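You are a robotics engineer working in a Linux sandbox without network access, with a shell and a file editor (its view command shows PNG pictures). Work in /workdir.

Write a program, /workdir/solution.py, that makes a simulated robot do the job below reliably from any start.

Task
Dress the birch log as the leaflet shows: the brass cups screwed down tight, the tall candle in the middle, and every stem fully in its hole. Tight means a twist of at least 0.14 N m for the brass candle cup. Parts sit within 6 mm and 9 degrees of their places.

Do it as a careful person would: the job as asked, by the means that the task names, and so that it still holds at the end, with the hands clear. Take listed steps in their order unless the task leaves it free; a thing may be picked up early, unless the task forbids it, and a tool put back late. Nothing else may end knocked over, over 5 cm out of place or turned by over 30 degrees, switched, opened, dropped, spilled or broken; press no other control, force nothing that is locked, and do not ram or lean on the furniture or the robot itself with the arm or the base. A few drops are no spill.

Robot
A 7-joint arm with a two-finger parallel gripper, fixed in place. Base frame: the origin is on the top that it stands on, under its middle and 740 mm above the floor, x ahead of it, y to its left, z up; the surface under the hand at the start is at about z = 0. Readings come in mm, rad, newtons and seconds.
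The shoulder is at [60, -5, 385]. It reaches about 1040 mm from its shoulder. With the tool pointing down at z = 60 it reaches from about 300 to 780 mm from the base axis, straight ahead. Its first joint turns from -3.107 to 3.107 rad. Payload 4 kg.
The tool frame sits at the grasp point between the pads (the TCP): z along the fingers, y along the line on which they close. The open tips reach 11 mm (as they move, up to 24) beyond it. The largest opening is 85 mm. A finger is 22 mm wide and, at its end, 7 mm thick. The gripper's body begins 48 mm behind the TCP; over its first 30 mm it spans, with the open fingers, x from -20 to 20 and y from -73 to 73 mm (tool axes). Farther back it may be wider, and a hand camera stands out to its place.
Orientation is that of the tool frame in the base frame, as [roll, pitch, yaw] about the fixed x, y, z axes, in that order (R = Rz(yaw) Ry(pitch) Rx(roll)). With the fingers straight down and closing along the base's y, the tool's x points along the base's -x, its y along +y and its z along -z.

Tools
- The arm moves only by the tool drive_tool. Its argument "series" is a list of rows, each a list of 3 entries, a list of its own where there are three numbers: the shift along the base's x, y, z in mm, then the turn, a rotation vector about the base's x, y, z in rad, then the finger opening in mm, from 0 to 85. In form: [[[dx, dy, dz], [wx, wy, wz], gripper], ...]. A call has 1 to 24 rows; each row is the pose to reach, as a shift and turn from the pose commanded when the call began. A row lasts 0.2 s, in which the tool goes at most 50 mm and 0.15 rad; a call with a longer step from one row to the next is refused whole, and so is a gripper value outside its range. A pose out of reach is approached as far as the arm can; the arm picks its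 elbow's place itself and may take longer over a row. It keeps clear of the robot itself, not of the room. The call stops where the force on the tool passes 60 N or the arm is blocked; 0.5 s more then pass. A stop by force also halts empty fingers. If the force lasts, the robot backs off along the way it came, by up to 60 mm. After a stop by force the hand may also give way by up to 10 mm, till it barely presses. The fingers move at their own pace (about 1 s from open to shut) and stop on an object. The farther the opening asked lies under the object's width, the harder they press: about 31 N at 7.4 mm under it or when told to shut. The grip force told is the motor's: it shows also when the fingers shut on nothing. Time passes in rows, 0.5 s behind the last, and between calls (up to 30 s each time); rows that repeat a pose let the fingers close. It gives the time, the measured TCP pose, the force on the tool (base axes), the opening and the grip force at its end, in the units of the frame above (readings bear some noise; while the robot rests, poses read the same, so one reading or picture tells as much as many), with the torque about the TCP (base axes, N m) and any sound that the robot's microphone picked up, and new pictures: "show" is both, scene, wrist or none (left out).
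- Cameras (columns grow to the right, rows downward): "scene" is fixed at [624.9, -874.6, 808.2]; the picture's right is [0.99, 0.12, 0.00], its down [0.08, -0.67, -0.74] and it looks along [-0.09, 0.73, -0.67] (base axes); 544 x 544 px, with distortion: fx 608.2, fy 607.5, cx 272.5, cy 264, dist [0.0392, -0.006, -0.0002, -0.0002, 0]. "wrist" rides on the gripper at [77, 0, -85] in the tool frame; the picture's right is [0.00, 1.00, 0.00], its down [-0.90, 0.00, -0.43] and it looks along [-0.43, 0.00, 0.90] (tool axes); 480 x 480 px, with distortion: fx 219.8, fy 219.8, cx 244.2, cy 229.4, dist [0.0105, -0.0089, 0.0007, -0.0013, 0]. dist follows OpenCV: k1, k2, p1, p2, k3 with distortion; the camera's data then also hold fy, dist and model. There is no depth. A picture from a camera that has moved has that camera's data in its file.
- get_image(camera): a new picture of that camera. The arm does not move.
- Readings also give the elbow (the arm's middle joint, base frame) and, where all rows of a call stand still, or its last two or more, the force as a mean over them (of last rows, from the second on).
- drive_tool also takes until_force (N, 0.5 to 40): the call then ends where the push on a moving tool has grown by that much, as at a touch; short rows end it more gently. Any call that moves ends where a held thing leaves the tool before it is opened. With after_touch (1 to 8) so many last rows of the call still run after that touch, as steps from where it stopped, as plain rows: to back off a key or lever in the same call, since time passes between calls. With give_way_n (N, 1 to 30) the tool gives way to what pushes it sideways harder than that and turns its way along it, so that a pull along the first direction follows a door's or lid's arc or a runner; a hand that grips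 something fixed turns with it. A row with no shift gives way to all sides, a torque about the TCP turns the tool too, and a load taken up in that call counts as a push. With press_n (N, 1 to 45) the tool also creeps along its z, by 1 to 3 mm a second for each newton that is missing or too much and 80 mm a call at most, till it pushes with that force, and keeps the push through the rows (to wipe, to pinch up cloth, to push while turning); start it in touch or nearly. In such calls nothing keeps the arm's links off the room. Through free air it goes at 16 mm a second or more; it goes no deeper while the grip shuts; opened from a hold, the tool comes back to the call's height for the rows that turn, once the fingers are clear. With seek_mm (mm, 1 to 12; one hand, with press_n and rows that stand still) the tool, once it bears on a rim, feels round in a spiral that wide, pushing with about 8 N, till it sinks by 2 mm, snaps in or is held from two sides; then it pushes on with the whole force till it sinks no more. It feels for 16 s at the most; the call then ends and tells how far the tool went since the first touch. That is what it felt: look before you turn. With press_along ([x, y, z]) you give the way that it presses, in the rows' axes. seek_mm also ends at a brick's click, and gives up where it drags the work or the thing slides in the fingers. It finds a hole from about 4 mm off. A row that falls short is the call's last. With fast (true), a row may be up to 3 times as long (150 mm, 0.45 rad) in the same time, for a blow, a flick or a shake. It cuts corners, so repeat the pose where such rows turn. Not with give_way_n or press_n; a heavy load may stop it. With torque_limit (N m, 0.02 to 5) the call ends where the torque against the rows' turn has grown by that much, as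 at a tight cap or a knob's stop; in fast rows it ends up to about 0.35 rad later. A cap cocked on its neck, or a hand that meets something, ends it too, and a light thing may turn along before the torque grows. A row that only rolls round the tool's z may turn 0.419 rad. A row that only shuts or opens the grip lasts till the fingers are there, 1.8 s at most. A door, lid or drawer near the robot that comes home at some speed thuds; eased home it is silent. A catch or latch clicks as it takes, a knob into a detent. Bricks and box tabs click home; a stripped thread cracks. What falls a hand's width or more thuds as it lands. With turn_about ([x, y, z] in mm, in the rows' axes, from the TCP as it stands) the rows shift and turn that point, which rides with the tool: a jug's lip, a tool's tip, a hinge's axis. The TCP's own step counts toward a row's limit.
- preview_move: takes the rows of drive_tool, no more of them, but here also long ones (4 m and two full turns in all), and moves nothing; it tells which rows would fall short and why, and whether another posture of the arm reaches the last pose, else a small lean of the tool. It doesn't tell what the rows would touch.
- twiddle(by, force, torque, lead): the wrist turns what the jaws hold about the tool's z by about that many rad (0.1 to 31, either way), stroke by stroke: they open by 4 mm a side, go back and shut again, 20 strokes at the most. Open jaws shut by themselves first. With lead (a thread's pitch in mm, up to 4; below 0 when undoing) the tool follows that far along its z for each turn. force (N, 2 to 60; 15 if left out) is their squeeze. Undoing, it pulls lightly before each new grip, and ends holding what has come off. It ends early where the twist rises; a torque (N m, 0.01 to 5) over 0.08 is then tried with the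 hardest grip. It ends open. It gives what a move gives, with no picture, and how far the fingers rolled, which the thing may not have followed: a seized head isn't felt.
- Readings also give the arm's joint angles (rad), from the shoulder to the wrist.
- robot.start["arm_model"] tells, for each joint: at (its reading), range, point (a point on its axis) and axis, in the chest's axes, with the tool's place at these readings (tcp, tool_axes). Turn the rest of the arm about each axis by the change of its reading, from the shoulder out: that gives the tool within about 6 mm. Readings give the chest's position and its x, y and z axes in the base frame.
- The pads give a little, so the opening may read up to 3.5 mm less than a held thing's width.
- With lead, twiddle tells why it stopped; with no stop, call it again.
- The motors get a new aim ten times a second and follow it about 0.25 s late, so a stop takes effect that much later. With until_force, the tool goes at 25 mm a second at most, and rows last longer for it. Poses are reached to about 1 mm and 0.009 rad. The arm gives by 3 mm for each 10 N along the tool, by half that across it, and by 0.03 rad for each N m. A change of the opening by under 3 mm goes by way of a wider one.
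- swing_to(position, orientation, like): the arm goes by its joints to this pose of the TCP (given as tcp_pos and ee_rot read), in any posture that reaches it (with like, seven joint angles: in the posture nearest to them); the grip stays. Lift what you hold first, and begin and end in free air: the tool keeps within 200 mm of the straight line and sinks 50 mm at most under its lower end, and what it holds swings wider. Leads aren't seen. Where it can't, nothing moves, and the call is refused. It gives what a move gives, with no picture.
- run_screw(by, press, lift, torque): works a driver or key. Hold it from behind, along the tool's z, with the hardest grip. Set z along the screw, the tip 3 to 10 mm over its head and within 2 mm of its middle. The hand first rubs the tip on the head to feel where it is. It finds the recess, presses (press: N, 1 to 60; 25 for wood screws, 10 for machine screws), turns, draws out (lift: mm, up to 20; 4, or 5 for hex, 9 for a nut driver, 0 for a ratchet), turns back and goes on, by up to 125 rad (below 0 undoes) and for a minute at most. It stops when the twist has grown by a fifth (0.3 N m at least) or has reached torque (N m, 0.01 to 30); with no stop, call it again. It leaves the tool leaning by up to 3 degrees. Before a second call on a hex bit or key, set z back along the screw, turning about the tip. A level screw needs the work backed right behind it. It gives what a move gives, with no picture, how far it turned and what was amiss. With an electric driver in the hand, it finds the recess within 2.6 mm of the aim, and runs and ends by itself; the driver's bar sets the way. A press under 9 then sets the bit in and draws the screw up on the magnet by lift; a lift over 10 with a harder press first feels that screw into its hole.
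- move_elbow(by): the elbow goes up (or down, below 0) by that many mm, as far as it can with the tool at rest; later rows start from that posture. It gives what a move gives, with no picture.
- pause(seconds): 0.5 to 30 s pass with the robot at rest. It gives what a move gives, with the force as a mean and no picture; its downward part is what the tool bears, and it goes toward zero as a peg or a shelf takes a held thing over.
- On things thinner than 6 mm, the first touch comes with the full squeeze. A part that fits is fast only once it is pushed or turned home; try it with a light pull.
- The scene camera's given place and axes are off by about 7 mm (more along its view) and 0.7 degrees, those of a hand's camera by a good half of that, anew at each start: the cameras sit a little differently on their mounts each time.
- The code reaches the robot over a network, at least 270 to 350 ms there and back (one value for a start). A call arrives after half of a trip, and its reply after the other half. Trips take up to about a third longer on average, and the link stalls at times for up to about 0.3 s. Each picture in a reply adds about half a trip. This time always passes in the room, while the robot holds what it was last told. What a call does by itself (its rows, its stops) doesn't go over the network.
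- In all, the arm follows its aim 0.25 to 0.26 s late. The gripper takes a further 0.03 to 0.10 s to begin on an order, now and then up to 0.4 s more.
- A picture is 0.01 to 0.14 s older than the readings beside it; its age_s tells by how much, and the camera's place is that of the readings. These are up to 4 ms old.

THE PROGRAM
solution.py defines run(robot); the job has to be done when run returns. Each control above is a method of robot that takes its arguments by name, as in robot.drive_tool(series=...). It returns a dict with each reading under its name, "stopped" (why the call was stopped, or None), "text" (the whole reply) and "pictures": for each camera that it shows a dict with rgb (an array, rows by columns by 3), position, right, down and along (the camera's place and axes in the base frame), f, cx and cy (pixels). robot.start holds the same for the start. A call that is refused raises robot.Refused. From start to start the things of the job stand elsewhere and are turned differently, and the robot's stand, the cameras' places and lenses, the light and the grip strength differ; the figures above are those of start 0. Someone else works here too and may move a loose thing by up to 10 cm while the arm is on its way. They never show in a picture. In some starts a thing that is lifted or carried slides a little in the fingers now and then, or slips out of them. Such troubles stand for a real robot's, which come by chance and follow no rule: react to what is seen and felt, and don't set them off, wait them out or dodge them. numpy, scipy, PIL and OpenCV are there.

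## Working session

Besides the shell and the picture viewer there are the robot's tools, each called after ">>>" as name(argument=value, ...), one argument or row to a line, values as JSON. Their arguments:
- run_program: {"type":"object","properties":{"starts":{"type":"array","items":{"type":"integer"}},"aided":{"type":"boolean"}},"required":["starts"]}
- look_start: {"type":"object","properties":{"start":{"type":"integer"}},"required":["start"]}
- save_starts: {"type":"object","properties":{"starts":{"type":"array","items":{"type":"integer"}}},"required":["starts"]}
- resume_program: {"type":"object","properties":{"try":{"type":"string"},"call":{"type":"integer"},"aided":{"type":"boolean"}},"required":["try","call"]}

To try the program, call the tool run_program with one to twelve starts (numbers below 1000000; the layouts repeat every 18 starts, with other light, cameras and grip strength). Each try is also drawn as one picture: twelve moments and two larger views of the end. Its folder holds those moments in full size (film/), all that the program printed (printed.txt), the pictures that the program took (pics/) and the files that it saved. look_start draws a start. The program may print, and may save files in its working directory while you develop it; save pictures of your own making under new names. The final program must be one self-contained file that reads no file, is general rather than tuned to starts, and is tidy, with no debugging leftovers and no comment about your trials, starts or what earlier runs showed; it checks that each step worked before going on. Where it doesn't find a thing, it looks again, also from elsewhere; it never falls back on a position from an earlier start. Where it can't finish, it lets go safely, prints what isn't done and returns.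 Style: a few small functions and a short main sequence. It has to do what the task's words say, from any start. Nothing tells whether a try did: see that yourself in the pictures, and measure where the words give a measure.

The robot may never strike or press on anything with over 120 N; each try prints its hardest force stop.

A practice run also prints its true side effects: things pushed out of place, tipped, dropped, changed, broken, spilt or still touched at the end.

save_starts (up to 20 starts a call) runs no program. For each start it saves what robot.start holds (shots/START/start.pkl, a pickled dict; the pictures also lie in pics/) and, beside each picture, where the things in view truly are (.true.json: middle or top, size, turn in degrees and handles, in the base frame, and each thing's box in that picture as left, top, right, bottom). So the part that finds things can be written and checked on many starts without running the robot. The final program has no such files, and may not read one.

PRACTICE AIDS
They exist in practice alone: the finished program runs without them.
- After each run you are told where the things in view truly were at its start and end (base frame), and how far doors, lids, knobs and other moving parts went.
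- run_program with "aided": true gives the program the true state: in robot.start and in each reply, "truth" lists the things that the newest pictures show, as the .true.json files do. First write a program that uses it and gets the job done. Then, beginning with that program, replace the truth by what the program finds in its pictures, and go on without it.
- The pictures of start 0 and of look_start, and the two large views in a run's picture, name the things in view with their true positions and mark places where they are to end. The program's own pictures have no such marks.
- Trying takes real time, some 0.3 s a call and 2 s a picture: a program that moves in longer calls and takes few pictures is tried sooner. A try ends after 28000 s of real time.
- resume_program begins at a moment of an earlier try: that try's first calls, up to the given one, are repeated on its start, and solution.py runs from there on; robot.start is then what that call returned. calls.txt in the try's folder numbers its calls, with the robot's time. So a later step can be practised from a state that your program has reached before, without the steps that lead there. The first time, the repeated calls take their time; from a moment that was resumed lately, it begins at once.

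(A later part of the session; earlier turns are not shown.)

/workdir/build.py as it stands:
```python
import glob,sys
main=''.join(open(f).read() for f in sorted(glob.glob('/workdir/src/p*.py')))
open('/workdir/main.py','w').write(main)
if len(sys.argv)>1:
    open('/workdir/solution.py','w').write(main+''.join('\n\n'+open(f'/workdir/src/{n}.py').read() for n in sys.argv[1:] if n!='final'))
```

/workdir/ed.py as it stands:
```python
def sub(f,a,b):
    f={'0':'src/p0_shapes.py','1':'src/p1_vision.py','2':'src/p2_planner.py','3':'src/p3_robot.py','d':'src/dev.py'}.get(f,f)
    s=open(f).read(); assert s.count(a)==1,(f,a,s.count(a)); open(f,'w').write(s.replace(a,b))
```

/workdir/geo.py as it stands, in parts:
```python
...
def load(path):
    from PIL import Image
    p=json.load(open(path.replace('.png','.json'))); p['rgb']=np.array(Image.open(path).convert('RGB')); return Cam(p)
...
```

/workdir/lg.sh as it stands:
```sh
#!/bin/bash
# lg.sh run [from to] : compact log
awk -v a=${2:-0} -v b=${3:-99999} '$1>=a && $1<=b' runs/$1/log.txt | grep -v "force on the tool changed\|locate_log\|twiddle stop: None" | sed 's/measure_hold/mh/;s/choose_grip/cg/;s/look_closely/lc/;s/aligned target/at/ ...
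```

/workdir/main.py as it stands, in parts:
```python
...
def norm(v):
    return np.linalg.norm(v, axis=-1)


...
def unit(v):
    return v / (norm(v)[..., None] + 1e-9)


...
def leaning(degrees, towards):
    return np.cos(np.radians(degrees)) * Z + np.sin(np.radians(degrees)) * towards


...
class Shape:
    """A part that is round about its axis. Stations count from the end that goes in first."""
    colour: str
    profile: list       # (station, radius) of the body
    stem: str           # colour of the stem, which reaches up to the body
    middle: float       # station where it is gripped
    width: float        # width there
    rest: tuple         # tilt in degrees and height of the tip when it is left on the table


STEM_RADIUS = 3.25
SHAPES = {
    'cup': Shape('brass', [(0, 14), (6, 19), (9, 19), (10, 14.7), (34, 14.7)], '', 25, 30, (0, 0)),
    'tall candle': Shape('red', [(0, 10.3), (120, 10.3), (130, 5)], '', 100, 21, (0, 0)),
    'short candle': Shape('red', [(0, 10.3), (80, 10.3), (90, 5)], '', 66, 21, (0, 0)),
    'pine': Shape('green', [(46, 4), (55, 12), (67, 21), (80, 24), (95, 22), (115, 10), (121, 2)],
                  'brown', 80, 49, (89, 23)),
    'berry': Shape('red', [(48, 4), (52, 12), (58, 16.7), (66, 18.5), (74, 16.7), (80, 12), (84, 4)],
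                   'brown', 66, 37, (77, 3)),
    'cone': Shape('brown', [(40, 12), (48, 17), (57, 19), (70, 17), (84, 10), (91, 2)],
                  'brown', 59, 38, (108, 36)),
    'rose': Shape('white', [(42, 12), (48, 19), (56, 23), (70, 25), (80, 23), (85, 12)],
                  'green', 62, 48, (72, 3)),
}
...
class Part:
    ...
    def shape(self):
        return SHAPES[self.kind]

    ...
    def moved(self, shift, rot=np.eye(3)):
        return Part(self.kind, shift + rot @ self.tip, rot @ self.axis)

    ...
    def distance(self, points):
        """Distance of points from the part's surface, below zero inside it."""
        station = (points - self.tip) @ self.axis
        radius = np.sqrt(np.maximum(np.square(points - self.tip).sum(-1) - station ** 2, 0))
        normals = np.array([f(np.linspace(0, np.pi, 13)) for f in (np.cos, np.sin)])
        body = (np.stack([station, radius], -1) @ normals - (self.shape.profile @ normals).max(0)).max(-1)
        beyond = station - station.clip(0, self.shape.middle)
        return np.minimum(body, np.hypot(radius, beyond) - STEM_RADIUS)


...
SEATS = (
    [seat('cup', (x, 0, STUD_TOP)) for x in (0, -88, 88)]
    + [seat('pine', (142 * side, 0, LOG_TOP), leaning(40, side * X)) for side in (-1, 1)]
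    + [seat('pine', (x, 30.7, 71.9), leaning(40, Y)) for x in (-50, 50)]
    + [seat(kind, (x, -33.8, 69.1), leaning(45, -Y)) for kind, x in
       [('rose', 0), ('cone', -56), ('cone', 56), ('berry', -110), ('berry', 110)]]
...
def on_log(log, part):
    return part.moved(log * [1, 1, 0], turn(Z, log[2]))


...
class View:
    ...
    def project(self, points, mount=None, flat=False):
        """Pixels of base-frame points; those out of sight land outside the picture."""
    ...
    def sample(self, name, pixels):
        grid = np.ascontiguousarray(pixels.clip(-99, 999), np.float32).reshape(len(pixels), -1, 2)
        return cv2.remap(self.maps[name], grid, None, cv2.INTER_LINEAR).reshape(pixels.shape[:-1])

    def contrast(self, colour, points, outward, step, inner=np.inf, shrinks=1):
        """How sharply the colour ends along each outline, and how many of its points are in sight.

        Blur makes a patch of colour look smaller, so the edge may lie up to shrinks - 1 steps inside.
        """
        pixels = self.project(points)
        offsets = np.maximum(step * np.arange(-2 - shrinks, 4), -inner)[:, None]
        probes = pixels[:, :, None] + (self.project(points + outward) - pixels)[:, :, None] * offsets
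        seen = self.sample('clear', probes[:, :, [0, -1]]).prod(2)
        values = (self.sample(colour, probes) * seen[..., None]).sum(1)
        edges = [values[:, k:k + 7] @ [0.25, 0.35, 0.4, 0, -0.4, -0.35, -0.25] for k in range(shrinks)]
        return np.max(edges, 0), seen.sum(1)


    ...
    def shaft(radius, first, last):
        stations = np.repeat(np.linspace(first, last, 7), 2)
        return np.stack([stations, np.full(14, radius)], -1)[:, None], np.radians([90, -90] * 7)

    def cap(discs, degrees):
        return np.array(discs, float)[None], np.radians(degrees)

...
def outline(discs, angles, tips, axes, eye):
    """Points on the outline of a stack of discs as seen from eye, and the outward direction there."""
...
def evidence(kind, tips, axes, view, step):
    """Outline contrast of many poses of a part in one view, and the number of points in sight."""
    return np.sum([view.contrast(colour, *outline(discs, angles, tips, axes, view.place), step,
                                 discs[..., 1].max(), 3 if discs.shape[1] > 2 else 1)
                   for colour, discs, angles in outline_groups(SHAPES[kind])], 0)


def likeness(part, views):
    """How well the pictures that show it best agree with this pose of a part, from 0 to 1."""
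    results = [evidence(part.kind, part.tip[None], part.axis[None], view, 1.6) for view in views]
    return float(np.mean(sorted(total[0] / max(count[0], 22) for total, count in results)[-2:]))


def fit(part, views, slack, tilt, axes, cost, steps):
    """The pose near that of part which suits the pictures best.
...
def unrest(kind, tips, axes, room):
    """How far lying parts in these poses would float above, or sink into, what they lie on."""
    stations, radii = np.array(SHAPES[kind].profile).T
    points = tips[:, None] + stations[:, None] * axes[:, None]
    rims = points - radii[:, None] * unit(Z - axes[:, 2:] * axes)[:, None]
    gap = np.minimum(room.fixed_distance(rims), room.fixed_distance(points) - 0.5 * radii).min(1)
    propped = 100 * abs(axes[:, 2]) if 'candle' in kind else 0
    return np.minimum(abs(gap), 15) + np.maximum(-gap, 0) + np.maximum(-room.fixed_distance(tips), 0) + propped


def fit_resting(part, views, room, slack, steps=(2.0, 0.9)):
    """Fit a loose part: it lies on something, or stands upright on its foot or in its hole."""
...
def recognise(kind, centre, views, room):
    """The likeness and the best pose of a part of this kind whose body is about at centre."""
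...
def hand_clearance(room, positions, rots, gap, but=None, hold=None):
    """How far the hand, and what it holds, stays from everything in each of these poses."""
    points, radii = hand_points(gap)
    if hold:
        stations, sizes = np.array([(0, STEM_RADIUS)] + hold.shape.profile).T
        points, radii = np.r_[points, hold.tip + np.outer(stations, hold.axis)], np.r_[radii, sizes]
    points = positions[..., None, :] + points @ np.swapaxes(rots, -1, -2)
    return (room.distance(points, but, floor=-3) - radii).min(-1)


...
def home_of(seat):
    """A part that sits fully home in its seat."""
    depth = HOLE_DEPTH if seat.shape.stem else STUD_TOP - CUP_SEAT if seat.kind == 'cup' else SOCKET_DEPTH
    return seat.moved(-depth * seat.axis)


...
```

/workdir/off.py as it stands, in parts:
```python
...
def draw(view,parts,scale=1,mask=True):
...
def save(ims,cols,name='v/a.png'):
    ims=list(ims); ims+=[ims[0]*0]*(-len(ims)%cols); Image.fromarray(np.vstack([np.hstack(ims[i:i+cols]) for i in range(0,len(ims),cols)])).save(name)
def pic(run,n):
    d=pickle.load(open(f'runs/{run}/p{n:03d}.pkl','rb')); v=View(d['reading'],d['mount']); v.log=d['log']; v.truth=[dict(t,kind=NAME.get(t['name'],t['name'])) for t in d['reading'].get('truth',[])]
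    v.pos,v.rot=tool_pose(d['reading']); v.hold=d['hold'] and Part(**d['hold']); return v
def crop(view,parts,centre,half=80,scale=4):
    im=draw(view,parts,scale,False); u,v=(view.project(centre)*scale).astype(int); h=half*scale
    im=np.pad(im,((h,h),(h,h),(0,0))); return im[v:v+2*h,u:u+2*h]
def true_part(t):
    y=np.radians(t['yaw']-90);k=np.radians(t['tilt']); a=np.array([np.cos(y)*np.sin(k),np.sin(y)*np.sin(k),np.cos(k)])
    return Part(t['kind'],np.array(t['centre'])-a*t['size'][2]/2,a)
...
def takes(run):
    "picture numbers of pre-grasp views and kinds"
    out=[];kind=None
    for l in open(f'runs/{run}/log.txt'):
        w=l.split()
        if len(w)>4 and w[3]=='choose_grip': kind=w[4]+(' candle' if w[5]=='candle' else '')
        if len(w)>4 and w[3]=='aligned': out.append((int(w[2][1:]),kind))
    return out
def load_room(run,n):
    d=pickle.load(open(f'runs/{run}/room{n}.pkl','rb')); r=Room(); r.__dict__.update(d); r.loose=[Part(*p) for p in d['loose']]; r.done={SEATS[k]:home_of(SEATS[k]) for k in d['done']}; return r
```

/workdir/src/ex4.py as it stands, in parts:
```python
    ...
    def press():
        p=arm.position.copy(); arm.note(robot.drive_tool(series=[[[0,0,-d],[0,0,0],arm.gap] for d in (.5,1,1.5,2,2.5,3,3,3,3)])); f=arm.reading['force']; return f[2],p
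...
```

```bash
cd /workdir && for r in 10 11 17 14; do echo == $r; sed 's/^ *[0-9]* c[0-9]* p[0-9]* //;s/, / /g' runs/017_start$r/log.txt | grep -v tcp_pos | cut -c1-700; done; grep tcp_pos runs/017_start10/log.txt
```

```text
== 10
Fmax 26.6
44>37 [37.3 37.3 37.3 37.3 37.3 37.3 37.3 37.3 37.3 37.3 37.3 37.3 37.3 37.3 37.3 37.3 37.3 37.3 37.3 37.3 37.3 37.3 37.3 37.3 37.3]
30>37 [37.3 37.3 37.3 37.3 37.3 37.3 37.0 37.0 37.0 37.0 37.0 37.0]
37/36 [0.2 0.2 -0.1 0.2 1.4 0.2 1.4 0.2 1.4 0.2 1.4 0.2]
cone [410.0 -264.0 22.0] 0
    drive_tool stop: stopped in row 2: the held thing left the tool; the commanded pose is  F [0.0 0.5 -1.0] z 31.0 gap 37.9 []
37.2:37.2/0.6 37.2:37.7/0.7 37.1:37.9/0.0 37.1:37.6/0.0 37.0:37.7/0.0 37.0:37.6/0.3 37.0:37.5/0.0 36.9:37.3/1.7 36.9:37.8/0.8 36.8:37.7/0.6 36.8:37.8/0.2 36.8:37.6/1.9 36.7:37.4/0.8 36.7:37.6/0.1 36.6:37.2/1.8 36.6:37.7/0.6 36.6:37.6/2.5 36.5:37.5/1.1 36.5:37.5/2.1 36.4:37.6/0.8 36.4:37.5/2.2 36.4:37.6/1.4 36.3:37.6/2.3 36.3:37.9/2.6 36.2:37.0/3.1 36.2:37.7/3.3 36.2:37.7/2.9 36.1:37.6/2.9 36.1:37.8/3.1 36.0:37.7/2.9 36.0:37.8/2.9 36.0:37.6/3.3 35.9:37.6/3.4 35.9:37.4/3.3 35.8:37.6/3.3 35.8:37.8/2.8 35.8:37.8/3.0 35.7:37.8/3.3 35.7:37.6/3.3 35.6:37.9/0.0 crash
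cone [490.0 -353.0 22.0] 1
36.6:1.1 36.6:2.3 36.6:2.6 36.6:2.7 36.6:2.5 36.6:2.5 36.6:3.5 36.6:4.0 36.6:4.1 36.6:4.1 36.6:4.5 36.6:4.3 36.6:4.4 36.6:4.3 36.6:4.3 36.6:4.3 36.6:6.0 32.4:1.0 crash
end
== 11
Fmax 34.6
44>37 [36.8 36.8 36.8 36.8 36.8 36.8 36.8 36.8 36.8 36.8 36.8 36.8 36.8 36.8 36.8 36.8 36.8 36.8 36.8 36.8 36.8 36.8 36.8 36.8 36.8]
30>37 [36.8 36.8 36.8 36.8 36.8 36.8 36.8 36.8 36.8 36.8 36.8 36.8]
37/36 [0.8 -0.4 0.8 -0.4 0.8 -0.4 0.8 -0.4 0.8 -0.4 0.8 -0.4]
cone [457.0 -252.0 22.0] 0
    drive_tool stop: stopped in row 2: the held thing left the tool; the commanded pose is  F [0.6 -0.5 0.5] z 31.1 gap 36.8 []
37.2:37.5/0.0 37.2:37.6/1.3 37.1:37.3/0.9 37.1:37.7/0.7 37.0:37.6/0.0 37.0:37.8/0.0 37.0:37.3/0.0 36.9:37.6/0.0 36.9:37.5/2.1 36.8:37.6/1.0 36.8:37.3/0.3 36.8:37.4/2.2 36.7:37.5/1.4 36.7:37.6/0.6 36.6:36.9/2.3 36.6:37.6/1.1 36.6:37.3/2.6 36.5:37.2/0.9 36.5:37.2/0.4 36.4:37.4/2.7 36.4:37.9/1.1 36.4:37.8/2.7 36.3:37.7/0.7 36.3:37.7/3.0 36.2:37.2/1.3 36.2:37.7/2.9 36.2:37.6/3.8 36.1:37.7/1.4 36.1:37.8/3.1 36.0:37.5/3.7 36.0:37.6/4.2 36.0:37.2/4.1 35.9:37.7/4.3 35.9:37.7/4.2 35.8:37.5/4.4 35.8:37.7/4.2 35.8:37.3/4.0 35.7:37.7/4.2 35.7:37.7/4.1 35.6:37.4/4.1 35.6:37.3/4.0 35.6:36.8/0.0 crash
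cone [487.0 -416.0 22.0] 1
36.7:1.4 36.7:1.6 36.7:1.7 36.7:1.5 36.7:2.7 36.7:2.6 36.7:4.3 36.7:4.3 36.7:4.2 36.7:4.4 36.7:4.0 36.7:4.5 33.8:0.1 crash
end
== 17
Fmax 34.0
44>37 [37.5 37.5 37.5 37.5 37.5 37.5 37.5 37.5 37.5 37.5 37.5 37.5 37.5 37.5 37.5 37.5 37.5 37.5 37.5 37.5 37.5 37.5 37.5 37.5 37.5]
30>37 [37.5 37.5 37.5 37.5 37.5 37.5 37.5 37.5 37.5 37.5 37.5 37.5]
37/36 [0.2 0.2 0.5 0.5 0.1 0.0 0.0 0.3 -0.2 0.6 0.2 -1.0]
cone [422.0 -149.0 22.0] 0
    drive_tool stop: stopped in row 2: the held thing left the tool; the commanded pose is  F [0.1 0.3 1.4] z 31.0 gap 36.4 []
37.2:37.6/0.0 37.2:37.5/0.0 37.1:37.5/0.0 37.1:37.3/0.0 37.0:37.5/0.0 37.0:37.8/2.0 37.0:37.6/0.8 36.9:37.6/0.5 36.9:37.5/0.1 36.8:37.7/2.6 36.8:37.4/1.2 36.8:37.8/0.6 36.7:37.4/2.8 36.7:37.6/1.1 36.6:38.1/0.7 36.6:37.3/2.1 36.6:37.7/1.3 36.5:37.6/2.9 36.5:37.7/1.3 36.4:37.5/2.7 36.4:37.5/1.3 36.4:37.8/3.0 36.3:37.5/0.8 36.3:37.4/3.2 36.2:37.4/3.9 36.2:37.3/1.7 36.2:37.6/3.4 36.1:37.4/3.7 36.1:37.7/4.5 36.0:37.7/4.3 36.0:37.6/4.3 36.0:37.3/4.2 35.9:37.6/4.5 35.9:37.6/4.4 35.8:37.8/4.4 35.8:37.7/4.5 35.8:37.5/4.6 35.7:37.8/4.4 35.7:37.5/4.3 35.6:37.7/4.1 35.6:37.7/4.2 35.6:38.1/3.9 35.5:37.7/4.3 35.5:36.4/0.0 crash
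cone [517.0 -400.0 22.0] 1
36.7:1.0 36.7:1.5 36.7:0.8 36.7:2.1 36.7:2.6 36.7:2.6 36.7:2.4 36.7:2.7 36.7:2.5 36.7:2.7 36.5:4.0 36.5:4.3 36.5:5.9 36.5:5.7 36.5:5.8 36.5:6.1 36.5:6.3 36.5:6.2 32.8:2.2 crash
end
== 14
Fmax 29.1
44>37 [37.6 37.6 37.6 37.6 37.6 37.6 37.6 37.6 37.6 37.6 37.6 37.6 37.6 37.6 37.6 37.6 37.6 37.6 37.6 37.6 37.6 37.6 37.6 37.6 37.6]
30>37 [37.6 37.6 37.2 37.2 37.2 37.2 37.2 37.2 37.2 37.2 37.2 37.2]
37/36 [0.7 -0.5 0.7 -0.5 0.7 -0.5 0.7 -0.5 0.7 -0.5 0.7 -0.5]
cone [405.0 -100.0 22.0] 0
37.2:37.5/0.0 37.2:37.6/0.1 37.1:37.5/0.0 37.1:37.6/0.0 37.0:37.6/0.0 37.0:37.6/1.6 37.0:37.6/0.7 36.9:37.6/0.3 36.9:37.4/0.8 36.8:37.5/2.0 36.8:37.8/0.8 36.8:37.4/0.5 36.7:37.4/2.3 36.7:37.5/0.8 36.6:37.8/0.6 36.6:37.5/1.8 36.6:37.8/1.1 36.5:37.3/2.7 36.5:37.5/1.2 36.4:37.6/2.6 36.4:37.7/1.2 36.4:37.4/2.2 36.3:37.5/1.2 36.3:37.4/2.5 36.2:37.5/3.3 36.2:35.9/0.0 crash
cone [469.0 -412.0 22.0] 1
36.6:1.7 36.6:1.7 36.6:1.9 36.6:1.9 36.6:1.9 36.5:2.7 36.5:2.8 36.5:2.8 36.6:4.5 36.6:4.4 36.6:4.5 36.6:4.4 36.6:4.0 34.0:-0.3 crash
end
   6 c5 p0 ['stopped', 'text', 't', 'tcp_pos', 'ee_rot', 'force', 'mean force', 'wrist_torque', 'finger_gap', 'gripper_force', 'joint angles', 'elbow', "joints allow a turn about the tool's z of", 'chest position', 'chest axes', 'truth', 'pictures']
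```

```bash
cd /workdir
cat > t12.py <<'EOF'
from off import *
import sys
D=[]
for run in ('012_start0','012_start1','012_start2','012_start5'):
    room=load_room(run,1)
    for n,kind in takes(run):
        if kind is None or n<3: continue
        try: vs=[pic(run,k) for k in (n-2,n-1,n)]
        except Exception as e: continue
        if vs[2].hold: continue
        T=[t for t in vs[2].truth if t['kind']==kind]
        if not T: continue
        aim=vs[2].pos+80*vs[2].rot[:,2]
        t=min(T,key=lambda t:norm(t['centre']-aim))
        if norm(t['centre']-aim)>60: continue
        D.append((run,n,kind,t)); print(run[4:],n,kind,t['centre'],t['tilt'],t['yaw'],'dist',[int(norm(v.place-t['centre'])) for v in vs])
pickle.dump(D,open('v/takes.pkl','wb'))
EOF
OMP_NUM_THREADS=1 python3 t12.py | cut -c1-110
```

```text
start0 19 cup [227.0, 377.0, 17.0] 0 -111.0 dist [298, 283, 177]
start0 35 cup [177.0, 399.0, 18.0] 102 -115.0 dist [298, 282, 173]
start0 41 cup [168.0, 257.0, 17.0] 0 -88.0 dist [280, 271, 172]
start0 44 cup [140.0, 481.0, 17.0] 0 171.0 dist [298, 284, 179]
start0 50 cup [322.0, -73.0, 17.0] 0 141.0 dist [280, 271, 176]
start0 53 cup [140.0, 479.0, 17.0] 0 140.0 dist [297, 284, 177]
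start0 59 pine [523.0, -332.0, 24.0] 89 110.0 dist [301, 288, 168]
start0 66 pine [265.0, -197.0, 24.0] 89 -41.0 dist [312, 299, 171]
start0 89 pine [393.0, -297.0, 23.0] 89 -81.0 dist [319, 304, 173]
start0 112 pine [47.0, 488.0, 23.0] 89 41.0 dist [316, 299, 171]
start0 120 pine [646.0, -48.0, 29.0] 99 -167.0 dist [295, 251, 171]
start0 123 pine [138.0, 474.0, 23.0] 89 -14.0 dist [301, 287, 167]
start0 129 pine [788.0, -148.0, 24.0] 89 61.0 dist [302, 288, 155]
start0 145 pine [397.0, -298.0, 23.0] 89 -130.0 dist [300, 294, 168]
start0 162 pine [406.0, -299.0, 23.0] 89 143.0 dist [313, 298, 171]
start0 172 rose [785.0, -402.0, 15.0] 72 -65.0 dist [267, 260, 157]
start0 188 rose [412.0, -307.0, 15.0] 73 103.0 dist [296, 278, 170]
start0 211 rose [143.0, 480.0, 15.0] 73 -65.0 dist [318, 301, 179]
start0 219 cone [588.0, -46.0, 22.0] 108 168.0 dist [302, 287, 165]
start1 35 cup [296.0, 431.0, 17.0] 0 -30.0 dist [304, 287, 183]
start1 41 cup [-116.0, 416.0, 17.0] 0 -65.0 dist [303, 289, 183]
start1 47 cup [207.0, 222.0, 17.0] 0 -22.0 dist [274, 267, 179]
start1 50 cup [-139.0, 480.0, 17.0] 0 -11.0 dist [304, 291, 185]
start1 56 pine [425.0, 68.0, 24.0] 89 38.0 dist [326, 309, 182]
start1 79 pine [-12.0, 497.0, 23.0] 89 48.0 dist [321, 296, 176]
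start1 85 pine [358.0, 206.0, 24.0] 89 79.0 dist [321, 304, 175]
start1 108 pine [400.0, 427.0, 24.0] 89 -96.0 dist [313, 298, 172]
start1 143 pine [573.0, 444.0, 24.0] 89 91.0 dist [308, 313, 178]
start1 159 pine [500.0, -76.0, 23.0] 89 163.0 dist [326, 310, 181]
start1 165 rose [715.0, 461.0, 15.0] 72 -30.0 dist [285, 272, 169]
start1 168 rose [-142.0, 479.0, 15.0] 73 -160.0 dist [319, 301, 181]
start1 191 rose [498.0, -77.0, 15.0] 73 172.0 dist [325, 307, 184]
start1 198 cone [640.0, 80.0, 22.0] 108 0.0 dist [336, 322, 181]
start1 231 cone [846.0, 155.0, 22.0] 108 -65.0 dist [322, 305, 177]
start1 296 berry [544.0, 150.0, 13.0] 77 88.0 dist [316, 300, 177]
start1 302 berry [723.0, 108.0, 13.0] 77 97.0 dist [292, 278, 188]
start1 305 berry [-141.0, 483.0, 13.0] 77 19.0 dist [308, 292, 178]
start1 311 tall candle [-65.0, 292.0, 73.0] 0 1.0 dist [268, 258, 203]
start2 19 cup [309.0, 414.0, 17.0] 0 16.0 dist [301, 287, 180]
start2 25 cup [64.0, 242.0, 17.0] 0 115.0 dist [281, 271, 178]
start2 28 cup [1.0, 499.0, 17.0] 0 26.0 dist [301, 286, 183]
start2 34 cup [150.0, 190.0, 17.0] 0 47.0 dist [319, 304, 181]
start2 37 cup [-1.0, 501.0, 17.0] 0 -6.0 dist [301, 287, 181]
start2 43 pine [466.0, -371.0, 24.0] 89 161.0 dist [310, 295, 171]
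start2 66 pine [295.0, -405.0, 23.0] 89 -55.0 dist [328, 313, 179]
start2 89 pine [291.0, -398.0, 23.0] 89 -99.0 dist [320, 304, 177]
start2 97 pine [628.0, -21.0, 24.0] 89 112.0 dist [304, 279, 169]
start2 107 pine [361.0, -128.0, 24.0] 89 126.0 dist [311, 313, 174]
start2 130 pine [307.0, -397.0, 23.0] 89 127.0 dist [311, 296, 175]
start2 137 pine [779.0, 17.0, 24.0] 89 55.0 dist [305, 290, 163]
start5 19 cup [227.0, 434.0, 17.0] 0 63.0 dist [309, 294, 191]
start5 25 cup [126.0, 378.0, 17.0] 0 80.0 dist [309, 294, 189]
start5 31 cup [359.0, 411.0, 17.0] 0 -94.0 dist [309, 293, 189]
start5 37 pine [604.0, -181.0, 70.0] 1 -45.0 dist [247, 240, 190]
start5 43 pine [515.0, 80.0, 24.0] 89 -140.0 dist [319, 302, 182]
start5 66 pine [285.0, -412.0, 23.0] 89 124.0 dist [319, 304, 181]
start5 89 pine [287.0, -418.0, 23.0] 89 124.0 dist [319, 304, 181]
start5 112 pine [286.0, -415.0, 23.0] 89 123.0 dist [320, 304, 181]
start5 119 pine [400.0, -300.0, 24.0] 89 -169.0 dist [311, 297, 176]
start5 142 pine [2.0, 506.0, 23.0] 89 89.0 dist [326, 311, 184]
start5 148 rose [551.0, -127.0, 51.0] 0 -45.0 dist [255, 249, 189]
start5 154 cone [620.0, -7.0, 22.0] 108 116.0 dist [305, 316, 182]
start5 170 cone [698.0, -352.0, 22.0] 108 -145.0 dist [311, 294, 175]
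start5 252 berry [856.0, -93.0, 13.0] 77 -152.0 dist [320, 310, 186]
start5 258 berry [227.0, -102.0, 14.0] 77 -148.0 dist [282, 269, 166]
start5 261 berry [0.0, 504.0, 13.0] 77 -4.0 dist [315, 297, 179]
start5 284 berry [138.0, 479.0, 13.0] 77 116.0 dist [312, 295, 178]
start5 290 tall candle [173.0, 326.0, 73.0] 0 -34.0 dist [289, 275, 215]
```

```bash
cd /workdir && cat > t13.py <<'EOF'
from off import *
import sys
from multiprocessing import Pool
D=pickle.load(open('v/takes.pkl','rb'))
def job(d):
    run,n,kind,t=d; room=load_room(run,1); vs=[pic(run,k) for k in (n-2,n-1,n)]
    tp=true_part(t)
    if tp.axis[2]>.9: p=fit_resting(tp,vs,room,2); q=p
    else:
        sc,g=recognise(kind,tp.middle,vs,room); p=fit_resting(g,vs,room,2)
        # true tilt and height, free x y yaw
        a=unit(p.axis*[1,1,0]); a=leaning(t['tilt'],a); g=Part(kind,np.array(t['centre'])-a*t['size'][2]/2,a)
        q=fit(g,vs,(2,2,0),(0,0,.03),np.eye(3),lambda *a:0,(2,.9))
    out=[]
    for r in (p,q):
        e=r.tip+r.axis*t['size'][2]/2-t['centre']; h=unit(r.axis*[1,1,0]+1e-6*X)
        out+=[e@h,e@np.cross(Z,h),e[2],np.degrees(np.arccos(min(r.axis[2],1)))-t['tilt'],likeness(r,vs)]
    return kind+('^' if tp.axis[2]>.9 else ''),out
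if __name__=='__main__':
    R=Pool(4).map(job,[d for d in D if d[2]!='cup'])
    for k in sorted({r[0] for r in R}):
        A=np.array([r[1] for r in R if r[0]==k]); print(k,len(A),'\n  mean',A.mean(0).round(2),'\n  sd  ',A.std(0).round(2))
EOF
nproc; time OMP_NUM_THREADS=1 python3 t13.py
```

```text
2multiprocessing.pool.RemoteTraceback: 
"""
Traceback (most recent call last):
  File "/workdir/t13.py", line 10, in job
    sc,g=recognise(kind,tp.middle,vs,room); p=fit_resting(g,vs,room,2)
         ~~~~~~~~~^^^^^^^^^^^^^^^^^^^^^^^^
  File "/workdir/main.py", line 441, in recognise
    best = np.argmax(scores - 0.5 * unrest(kind, tips, axes, room) - 99 * (axes[:, 2] > 0.9))
                                    ~~~~~~^^^^^^^^^^^^^^^^^^^^^^^^
  File "/workdir/main.py", line 406, in unrest
    gap = np.minimum(room.fixed_distance(rims), room.fixed_distance(points) - 0.5 * radii).min(1)
                     ~~~~~~~~~~~~~~~~~~~^^^^^^
  File "/workdir/main.py", line 207, in fixed_distance
    distances += [self.table_half[1] - local(self.table, points)[..., 1],
                  ~~~~~~~~~~~~~~~^^^
TypeError: 'NoneType' object is not subscriptable
"""

The above exception was the direct cause of the following exception:

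Traceback (most recent call last):
  File "/workdir/t13.py", line 20, in <module>
    R=Pool(4).map(job,[d for d in D if d[2]!='cup'])
TypeError: 'NoneType' object is not subscriptable

real	0m2.522s
user	0m3.374s
sys	0m0.392s
```

```bash
cd /workdir && python3 - <<'EOF'
s=open('off.py').read()
s=s.replace("r.done={SEATS[k]:home_of(SEATS[k]) for k in d['done']}; return r","r.done={SEATS[k]:home_of(SEATS[k]) for k in d['done']}\n    if r.table is None: r.table=r.leaflet.copy(); r.table_half=np.array([2000,200.])\n    return r")
open('off.py','w').write(s)
EOF
sed -i 's/Pool(4)/Pool(2)/' t13.py; time OMP_NUM_THREADS=1 python3 t13.py 2>&1 | tail -30
```

```text
    result = (True, func(*args, **kwds))
                    ~~~~^^^^^^^^^^^^^^^
    return list(map(*args))
  File "/workdir/t13.py", line 10, in job
    sc,g=recognise(kind,tp.middle,vs,room); p=fit_resting(g,vs,room,2)
         ~~~~~~~~~^^^^^^^^^^^^^^^^^^^^^^^^
  File "/workdir/main.py", line 441, in recognise
    best = np.argmax(scores - 0.5 * unrest(kind, tips, axes, room) - 99 * (axes[:, 2] > 0.9))
                                    ~~~~~~^^^^^^^^^^^^^^^^^^^^^^^^
  File "/workdir/main.py", line 406, in unrest
    gap = np.minimum(room.fixed_distance(rims), room.fixed_distance(points) - 0.5 * radii).min(1)
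                     ~~~~~~~~~~~~~~~~~~~^^^^^^
  File "/workdir/main.py", line 207, in fixed_distance
    distances += [self.table_half[1] - local(self.table, points)[..., 1],
                  ~~~~~~~~~~~~~~~^^^
TypeError: 'NoneType' object is not subscriptable
"""

The above exception was the direct cause of the following exception:

Traceback (most recent call last):
  File "/workdir/t13.py", line 20, in <module>
    R=Pool(2).map(job,[d for d in D if d[2]!='cup'])
TypeError: 'NoneType' object is not subscriptable
real	0m2.299s
user	0m3.573s
sys	0m0.170s
```

```bash
cd /workdir && sed -i 's/if r.table is None: r.table/if r.table_half is None: r.table/' off.py; time OMP_NUM_THREADS=1 python3 t13.py 2>&1 | tail -30
```

```text
berry 7 
  mean [ 0.33 -0.16 -0.86 -1.3   0.92  0.24 -0.1   0.    0.    0.91] 
  sd   [0.55 0.45 0.34 1.11 0.04 0.5  0.38 0.   0.   0.04]
cone 5 
  mean [ 1.93  0.12  1.75 -0.15  0.82  1.88  0.06 -0.   -0.    0.82] 
  sd   [1.83 1.1  1.35 4.36 0.07 0.75 0.85 0.   0.   0.07]
pine 28 
  mean [-0.95 -0.07 -0.88 -2.89  0.86 -0.58 -0.03  0.    0.    0.83] 
  sd   [0.69 0.53 0.68 1.46 0.05 0.78 0.55 0.   0.   0.06]
pine^ 1 
  mean [-0.77  0.1  -0.49  0.83  0.6  -0.77  0.1  -0.49  0.83  0.6 ] 
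  sd   [0. 0. 0. 0. 0. 0. 0. 0. 0. 0.]
rose 6 
  mean [ 0.02  0.31  1.37 -1.93  0.83  0.06  0.24  0.    0.    0.82] 
  sd   [0.75 1.03 1.25 0.93 0.06 0.71 0.93 0.   0.   0.06]
rose^ 1 
  mean [-0.07 -0.14 -0.5   0.36  0.44 -0.07 -0.14 -0.5   0.36  0.44] 
  sd   [0. 0. 0. 0. 0. 0. 0. 0. 0. 0.]
tall candle^ 2 
  mean [1.82 0.98 0.   0.   0.59 1.82 0.98 0.   0.   0.59] 
  sd   [0.26 0.55 0.   0.   0.02 0.26 0.55 0.   0.   0.02]
real	0m52.357s
user	1m29.202s
sys	0m0.974s
```

```bash
cd /workdir && cat > t14.py <<'EOF'
from off import *
D=pickle.load(open('v/takes.pkl','rb')); ims=[]
for key in (('012_start0',59),('012_start1',56),('012_start5',252),('012_start1',165),('012_start5',154),('012_start1',198)):
    run,n,kind,t=[d for d in D if d[:2]==key][0]; v=pic(run,n); tp=true_part(t)
    q=fit(tp,[v],(.3,.3,0),(0,0,.03),np.eye(3),lambda t,a,o:np.square(o[:,:2]).sum(1),(2,.9))
    ims.append(crop(v,[q],q.tip+q.axis*t['size'][2]/2,88,3)[:,64:-64])
save(ims,3)
EOF
OMP_NUM_THREADS=1 python3 t14.py
```

```text
(no output)
```

View /workdir/v/a.png

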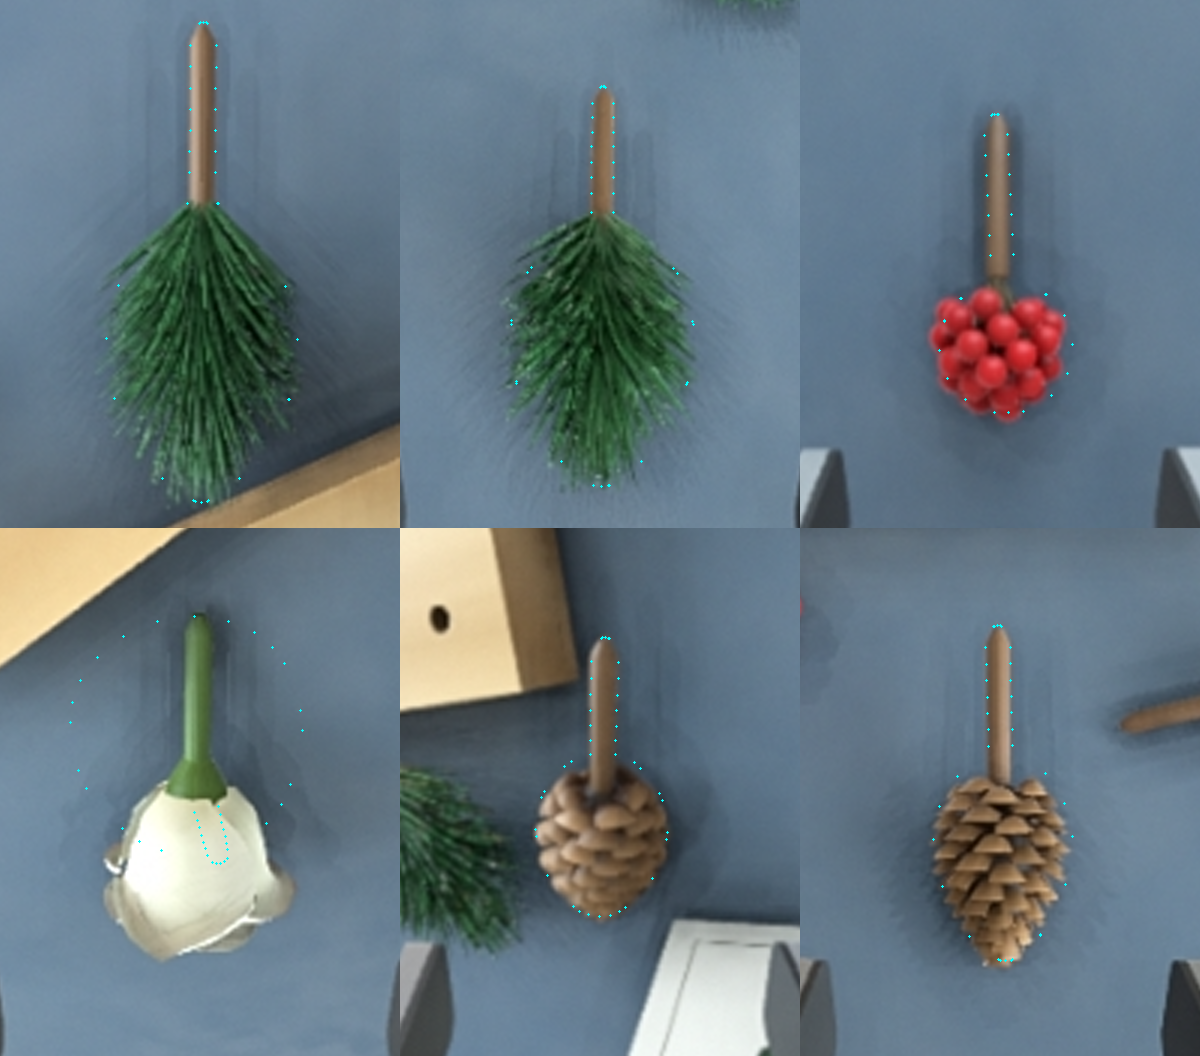

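```bash
cd /workdir && cat > t15.py <<'EOF'
from off import *
import main
D=pickle.load(open('v/takes.pkl','rb')); OG=main.outline_groups
res={}
for run,n,kind,t in D:
    if kind in('cup','tall candle') or t['tilt']<20: continue
    room=load_room(run,1); vs=[pic(run,k) for k in (n-2,n-1,n)]; v=vs[2]; tp=true_part(t)
    if kind=='rose': tp=recognise(kind,np.array(t['centre']),vs,room)[1]; a=leaning(t['tilt'],unit(tp.axis*[1,1,0])); tp=Part(kind,np.array(t['centre'])-a*t['size'][2]/2,a)
    tp=fit(tp,[v],(1,1,0),(0,0,.05),np.eye(3),lambda *a:0,(2,))
    main.outline_groups=lambda s:OG(s)[1:]
    q=fit(tp,[v],(1,1,0),(0,0,.03),np.eye(3),lambda t,a,o:.1*np.square(o).sum(1),(1.2,.6))
    main.outline_groups=OG
    off=np.arange(-7,7.1,.25); rec=[]
    for c,d,a in OG(q.shape):
        p,o=outline(d,a,q.tip[None],q.axis[None],v.place); pr=v.project(p[0][:,None]+o[0][:,None]*off[:,None]); val=v.sample(c,pr); val[v.sample('clear',pr).min(1)<.5]=np.nan; rec.append(val)
    res.setdefault(kind,[]).append((rec,(q.tip+q.axis*t['size'][2]/2-t['centre'])@q.axis))
np.set_printoptions(linewidth=200,precision=1,suppress=True)
def edge(m,lo):
    g=-np.gradient(ndimage.gaussian_filter1d(m,3,axis=-1,mode='nearest'),axis=-1).clip(-9,0)*(off>lo); return (g**2@off)/(g**2).sum(-1)
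for k,R in res.items():
    print(k,len(R),'tip err along %.2f sd %.2f'%(np.mean([r[1] for r in R]),np.std([r[1] for r in R])))
    H=np.array([r[0][0] for r in R]); H=np.concatenate([H,H[:,::-1]])[:,10:]; m=np.nanmean(H,0)
    print('  head 0..150deg',edge(m,-8),'level',m[:,:6].mean(1)); print('   sd',np.nanstd(edge(H,-8),0))
    m=np.nanmean([r[0][1] for r in R],(0,1)); print('  shaft',edge(m,-3).round(2),m[16:36:2]); m=np.nanmean([r[0][2] for r in R],0); print('  cap',edge(m,-3))
EOF
OMP_NUM_THREADS=1 python3 t15.py 2>&1 | grep -v Warn
```

```text
  g=-np.gradient(ndimage.gaussian_filter1d(m,3,axis=-1,mode='nearest'),axis=-1).clip(-9,0)*(off>lo); return (g**2@off)/(g**2).sum(-1)
pine 28 tip err along 1.12 sd 1.00
  head 0..150deg [-3.2 -3.3 -3.4 -2.7 -2.  -1.9 -2.1 -1.  -0.4  0.9  0.7] level [1.  1.  0.9 1.  1.  0.9 1.  1.  1.  1.  1. ]
   sd [1.2 1.2 1.5 1.6 1.7 1.7 1.4 1.8 1.7 1.4 1.3]
  shaft -0.5 [0.9 0.9 0.8 0.8 0.7 0.5 0.2 0.1 0.  0. ]
  cap [-0.1 -0.1  0.  -0.   0. ]
rose 6 tip err along -0.33 sd 0.73
  head 0..150deg [-2.  -1.3 -2.4 -3.4 -3.4 -3.4 -0.5 -4.4 -3.9 -3.4 -2.2] level [1.  1.  0.8 0.8 0.9 1.  1.  1.  1.  1.  0.9]
   sd [1.4 1.1 1.8 1.7 2.  3.5 4.  0.8 0.9 0.8 1.1]
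  shaft 0.25 [1.  1.  1.  1.  1.  0.9 0.7 0.3 0.1 0. ]
  cap [-0.1 -0.1 -0.1 -0.   0. ]
cone 5 tip err along 1.07 sd 0.54
  head 0..150deg [-0.2 -0.3 -0.8 -1.3 -1.4 -1.4 -1.5 -1.  -1.  -2.  -2.3] level [0.9 0.9 0.9 0.9 0.8 0.8 0.8 0.7 0.7 0.9 0.9]
   sd [1.  1.4 1.  1.4 2.  1.5 1.5 1.7 1.7 1.5 1.2]
  shaft -0.56 [0.9 0.9 0.9 0.8 0.7 0.4 0.2 0.  0.  0. ]
  cap [-0.2 -0.2  0.3  0.   0.1]
berry 7 tip err along 0.56 sd 0.72
  head 0..150deg [-1.  -0.9 -1.3 -1.2 -1.6 -1.5 -1.7  0.1  0.1 -0.1 -0.1] level [1.  1.  1.  1.  1.  1.  1.  1.  1.  1.  0.9]
   sd [0.4 1.  0.7 0.7 0.5 0.6 0.5 0.8 0.7 1.1 1. ]
  shaft -0.28 [1.  1.  1.  1.  0.9 0.6 0.3 0.1 0.  0. ]
  cap [-0.1 -0.1  0.1 -0.  -0.1]
```

```bash
cd /workdir && python3 - <<'EOF'
from ed import sub
sub('1',"""                (shape.stem, *shaft(STEM_RADIUS, 6, min(body[0][0] - 8, 40))),
                (shape.stem, *cap([(0.5, 1), (4.5, STEM_RADIUS)], [135, 158, 180, 202, 225]))]""","""                (shape.stem, *shaft(STEM_RADIUS, 7, min(body[0][0] - 8, 40))),
                (shape.stem, *cap([(1.3, 0.8), (5, STEM_RADIUS)], [125, 150, 170, 190, 210, 235]))]""")
sub('0',"STEM_RADIUS = 3.25","STEM_RADIUS = 2.9")
EOF
python3 build.py; cat > t16.py <<'EOF'
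from off import *
import main
D=pickle.load(open('v/takes.pkl','rb')); OG=main.outline_groups
res={}
for run,n,kind,t in D:
    if kind in('cup','tall candle') or t['tilt']<20: continue
    room=load_room(run,1); vs=[pic(run,k) for k in (n-2,n-1,n)]; v=vs[2]; tp=true_part(t)
    if kind=='rose': tp=recognise(kind,np.array(t['centre']),vs,room)[1]; a=leaning(t['tilt'],unit(tp.axis*[1,1,0])); tp=Part(kind,np.array(t['centre'])-a*t['size'][2]/2,a)
    tp=fit(tp,[v],(1,1,0),(0,0,.05),np.eye(3),lambda *a:0,(2,))
    main.outline_groups=lambda s:OG(s)[1:]
    q=fit(tp,[v],(1,1,0),(0,0,.03),np.eye(3),lambda t,a,o:.1*np.square(o).sum(1),(1.2,.6))
    main.outline_groups=OG
    off=np.arange(-8,8.1,.25); c,d,a=OG(q.shape)[0]
    for w in (v,):
        p,o=outline(d,a,q.tip[None],q.axis[None],w.place); pr=w.project(p[0][:,None]+o[0][:,None]*off[:,None]); val=w.sample(c,pr); ok=w.sample('clear',pr).min(1)>.5
        g=np.maximum(-np.gradient(ndimage.gaussian_filter1d(val,4,axis=-1,mode='nearest'),axis=-1),0); e=(g**2@off)/((g**2).sum(-1)+1e-9); ok&=g.max(1)>.02
        res.setdefault(kind,[]).append((q,(p[0]+e[:,None]*o[0])[ok],o[0][ok],(q.tip+q.axis*t['size'][2]/2-t['centre'])@q.axis))
np.set_printoptions(linewidth=200,precision=1,suppress=True)
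for k,R in res.items():
    P0=np.array(SHAPES[k].profile,float)
    def r(x):
        P=P0+x.reshape(-1,2); out=[]
        for q,p,o,_ in R:
            al=o@q.axis; out+=list((P[:,0]*al[:,None]+P[:,1]*np.sqrt(1-al**2)[:,None]).max(1)-((p-q.tip)*o).sum(1))
        return np.r_[out,.5*x,1.0*np.diff(x.reshape(-1,2),axis=0).ravel()]
    s=least_squares(r,np.zeros(P0.size),loss='soft_l1'); print(k,'tip %.2f'%np.mean([r_[3] for r_ in R]),(P0+s.x.reshape(-1,2)).round(1).tolist(),r(s.x*0).std().round(2),r(s.x).std().round(2))
EOF
OMP_NUM_THREADS=1 python3 t16.py 2>&1 | grep -v Warn
```

```text
pine tip 0.30 [[45.0, 2.6], [53.2, 11.1], [65.3, 19.3], [78.7, 21.8], [93.9, 20.3], [113.3, 8.4], [118.6, 1.1]] 1.73 1.41
rose tip -1.20 [[43.2, 8.8], [49.5, 15.2], [57.4, 19.0], [71.0, 22.6], [78.9, 20.3], [84.8, 9.8]] 2.72 2.3
cone tip 0.21 [[42.0, 9.5], [48.5, 15.0], [57.3, 17.0], [70.1, 15.4], [83.9, 8.9], [91.1, 2.1]] 1.81 1.38
berry tip -0.21 [[48.6, 3.5], [52.7, 11.4], [58.1, 16.5], [65.9, 17.0], [73.7, 15.4], [79.8, 11.2], [84.1, 3.5]] 0.91 0.74
```

```bash
cd /workdir && python3 - <<'EOF'
from ed import sub
sub('0',"""[(46, 4), (55, 12), (67, 21), (80, 24), (95, 22), (115, 10), (121, 2)],
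                  'brown', 80, 49, (89, 23)),""","""[(45, 3), (53, 11), (65, 19.3), (79, 21.8), (94, 20.3), (113, 8.5), (118.5, 1)],
                  'brown', 80, 48, (89, 23)),""")
sub('0',"[(48, 4), (52, 12), (58, 16.7), (66, 18.5), (74, 16.7), (80, 12), (84, 4)]","[(48.5, 3.5), (52.5, 11.3), (58, 16), (66, 17.3), (74, 15.4), (80, 11), (84, 3.5)]")
sub('0',"""[(40, 12), (48, 17), (57, 19), (70, 17), (84, 10), (91, 2)],
                  'brown', 59, 38, (108, 36)),""","""[(42, 9.5), (48.5, 15), (57, 17), (70, 15.4), (84, 9), (91, 2)],
                  'brown', 58, 37.6, (108, 36), brittle=True),""")
sub('0',"""[(42, 12), (48, 19), (56, 23), (70, 25), (80, 23), (85, 12)],
                  'green', 62, 48, (72, 3)),""","""[(43, 9), (49.5, 15.2), (57.5, 19.5), (71, 22.6), (79, 20.5), (85, 10)],
                  'green', 62, 49, (72, 3)),""")
sub('0',"'', 25, 30, (0, 0))","'', 25, 29, (0, 0))")
sub('0',"""left on the table

""","""left on the table
    brittle: bool = False

    @property
    def bulk(self):
        \"\"\"The profile with the needles, scales and petals that stand out of it.\"\"\"
        return np.array(self.profile) + [0, 1.8 * bool(self.stem)]

""")
sub('0',"(self.shape.profile @ normals)","(self.shape.bulk @ normals)")
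sub('1',"np.array(SHAPES[kind].profile).T","SHAPES[kind].bulk.T")
sub('2',"np.array([(0, STEM_RADIUS)] + hold.shape.profile).T","np.r_[[(0, STEM_RADIUS)], hold.shape.bulk].T")
sub('1',"inner=np.inf, shrinks=1):","inner=np.inf, play=0):")
sub('1',"Blur makes a patch of colour look smaller, so the edge may lie up to shrinks - 1 steps inside.","The probes lie step mm apart and at most inner mm inside. The edge may be play steps off.")
sub('1',"np.arange(-2 - shrinks, 4)","np.arange(-3 - play, 4 + play)")
sub('1',"for k in range(shrinks)]","for k in range(2 * play + 1)]")
sub('1',"3 if discs.shape[1] > 2 else 1)","int(discs.shape[1] > 2))")
EOF
python3 build.py; OMP_NUM_THREADS=1 python3 t13.py 2>&1 | grep -A2 -E '^(berry|cone|pine|rose) '; ./lg.sh 012_start1 | grep -A14 'cg tall' | head -24; python3 -c "
from off import *
ims=[]
for n in (311,312,313,314):
    v=pic('012_start1',n); ps=[v.hold.moved(v.pos,v.rot)] if v.hold else []
    ims.append(draw(v,ps+[on_log(v.log,home_of(SEATS[0]))],4,False)[300:1200,650:1300][::1,::1])
save([cv2.resize(i,None,fx=.6,fy=.6,interpolation=cv2.INTER_AREA) for i in ims],4)"
```

```text
berry 7 
  mean [-0.14 -0.08  0.02 -1.47  0.93 -0.18 -0.07  0.    0.    0.93] 
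  sd   [0.61 0.45 0.64 0.97 0.04 0.65 0.42 0.   0.   0.04]
cone 5 
  mean [ 0.06  0.16  1.22 -1.86  0.82  0.64 -0.2  -0.   -0.    0.83] 
  sd   [0.31 1.08 0.59 2.26 0.05 0.72 0.7  0.   0.   0.05]
pine 28 
  mean [ 0.54  0.01 -0.35 -0.56  0.89  0.59 -0.01 -0.   -0.    0.88] 
  sd   [0.71 0.53 0.53 0.76 0.05 0.72 0.55 0.   0.   0.05]
--
rose 6 
  mean [-1.24  0.03  0.14 -2.    0.85 -1.03  0.07  0.    0.    0.84] 
  sd   [0.67 0.46 0.43 1.   0.05 0.65 0.37 0.   0.   0.06]
2948 p308 cg tall candle [-64.5,291.6,108.0] 5.9 [0.0,0.0,13.3] ang20 sk-0 gap45.0 lean20 
2962 p310 lc 0.59 e[2.2,0.0,-0.0] tilt0+0 yaw+0
2962 p310 cg tall candle [-62.8,292.0,108.0] 5.9 [0.0,0.0,13.3] ang20 sk-0 gap45.0 lean20 
2968 p311 at e[2.1,0.4,-0.0] tilt0+0 yaw+0
2979 p311 take gap 21.0 [-0.1,0.0,14.1] ang20 sk-0
2984 p312 mh 0.86 [0.5,0.2,15.2] ang17 sk1 e[1.3,0.1,1.1] tilt1+2 yaw+0
2984 p312    REFUSED swing_to it found no way there; nothing moved [338.6,317.8,337.7][ 1.05  0.26 -0.    1.84  0.34  0.95  1.76]
2995 p313 mh 0.72 [0.8,0.2,15.7] ang12 sk1 e[-1.7,-0.5,2.1] tilt3+2 yaw+0
2995 p313 bring_to score 7.3 gap 33 lean 17 yz 0.01
3000 p313 advance depth 1.8 True
3000 p314 mh 0.69 [0.7,0.1,14.4] ang11 sk1 e[-1.8,-0.6,0.9] tilt7-6 yaw+0
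3005 p314 advance depth 0.1 True
3005 p315 mh 0.71 [1.3,-0.0,14.7] ang10 sk1 e[-2.0,-0.9,0.9] tilt9-8 yaw+0
3011 p315 advance depth 0.4 True
3011 p316 mh 0.74 [1.8,-0.0,14.7] ang10 sk1 e[-2.3,-0.2,1.9] tilt10-10 yaw+0
3016 p316 advance depth 0.6 True
3016 p317 mh 0.74 [2.3,-0.0,14.5] ang9 sk1 e[-1.7,0.1,1.8] tilt10-9 yaw+0
```

View /workdir/v/a.png

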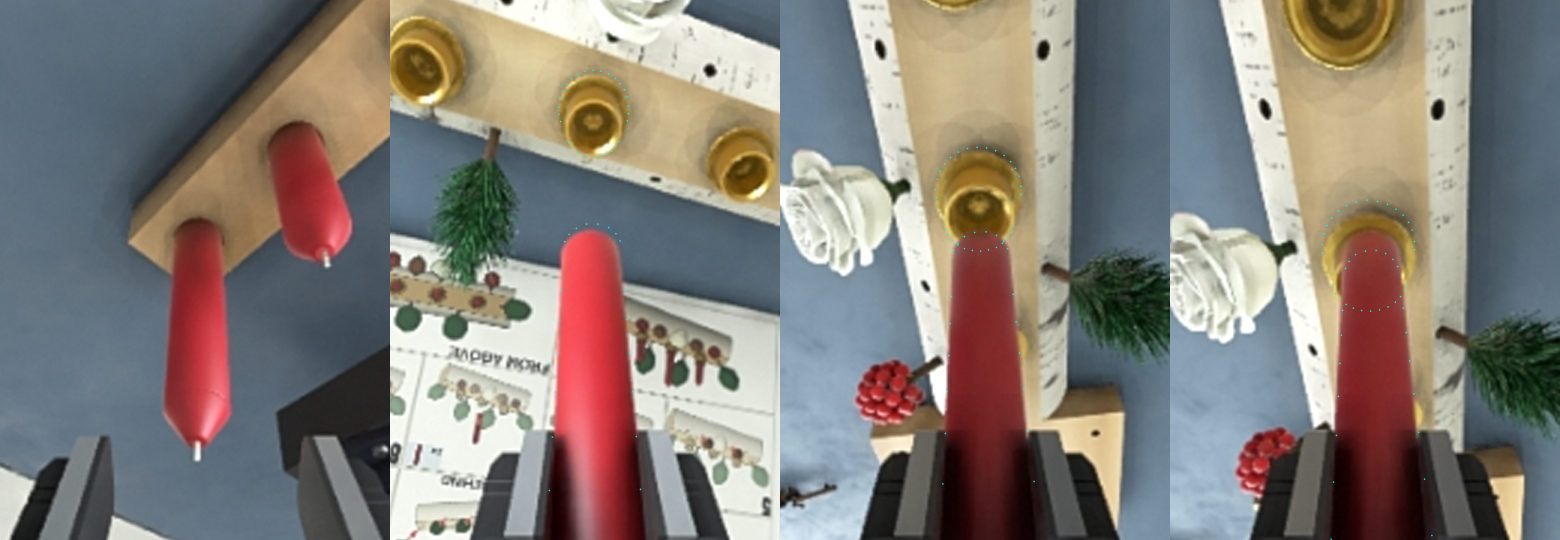

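```bash
cd /workdir && python3 -c "
from off import *
SHAPES['tall candle'].profile=[(0,10.3),(118,10.3),(130,2.5)]
ims=[]
for run,n in (('012_start1',311),('012_start5',290),('012_start1',312),('012_start5',291)):
    v=pic(run,n); t=[t for t in v.truth if t['kind']=='tall candle'][0]; p=true_part(t); print(t['centre'],t['tilt'])
    if v.hold: a=v.rot@v.hold.axis; p=Part(p.kind,np.array(t['centre'])-65*a,a); print(a)
    ims.append(crop(v,[p],p.tip+(70 if not v.hold else 30)*p.axis,70,5)[:,190:-190])
save(ims,4)"
```

```text
[-65.0, 292.0, 73.0] 0
[173.0, 326.0, 73.0] 0
[343.0, 319.0, 288.0] 1
[-3.65760533e-03 -8.95530545e-04  9.99992909e-01]
[369.0, 58.0, 288.0] 0
[-0.00242392  0.00145758  0.999996  ]
```

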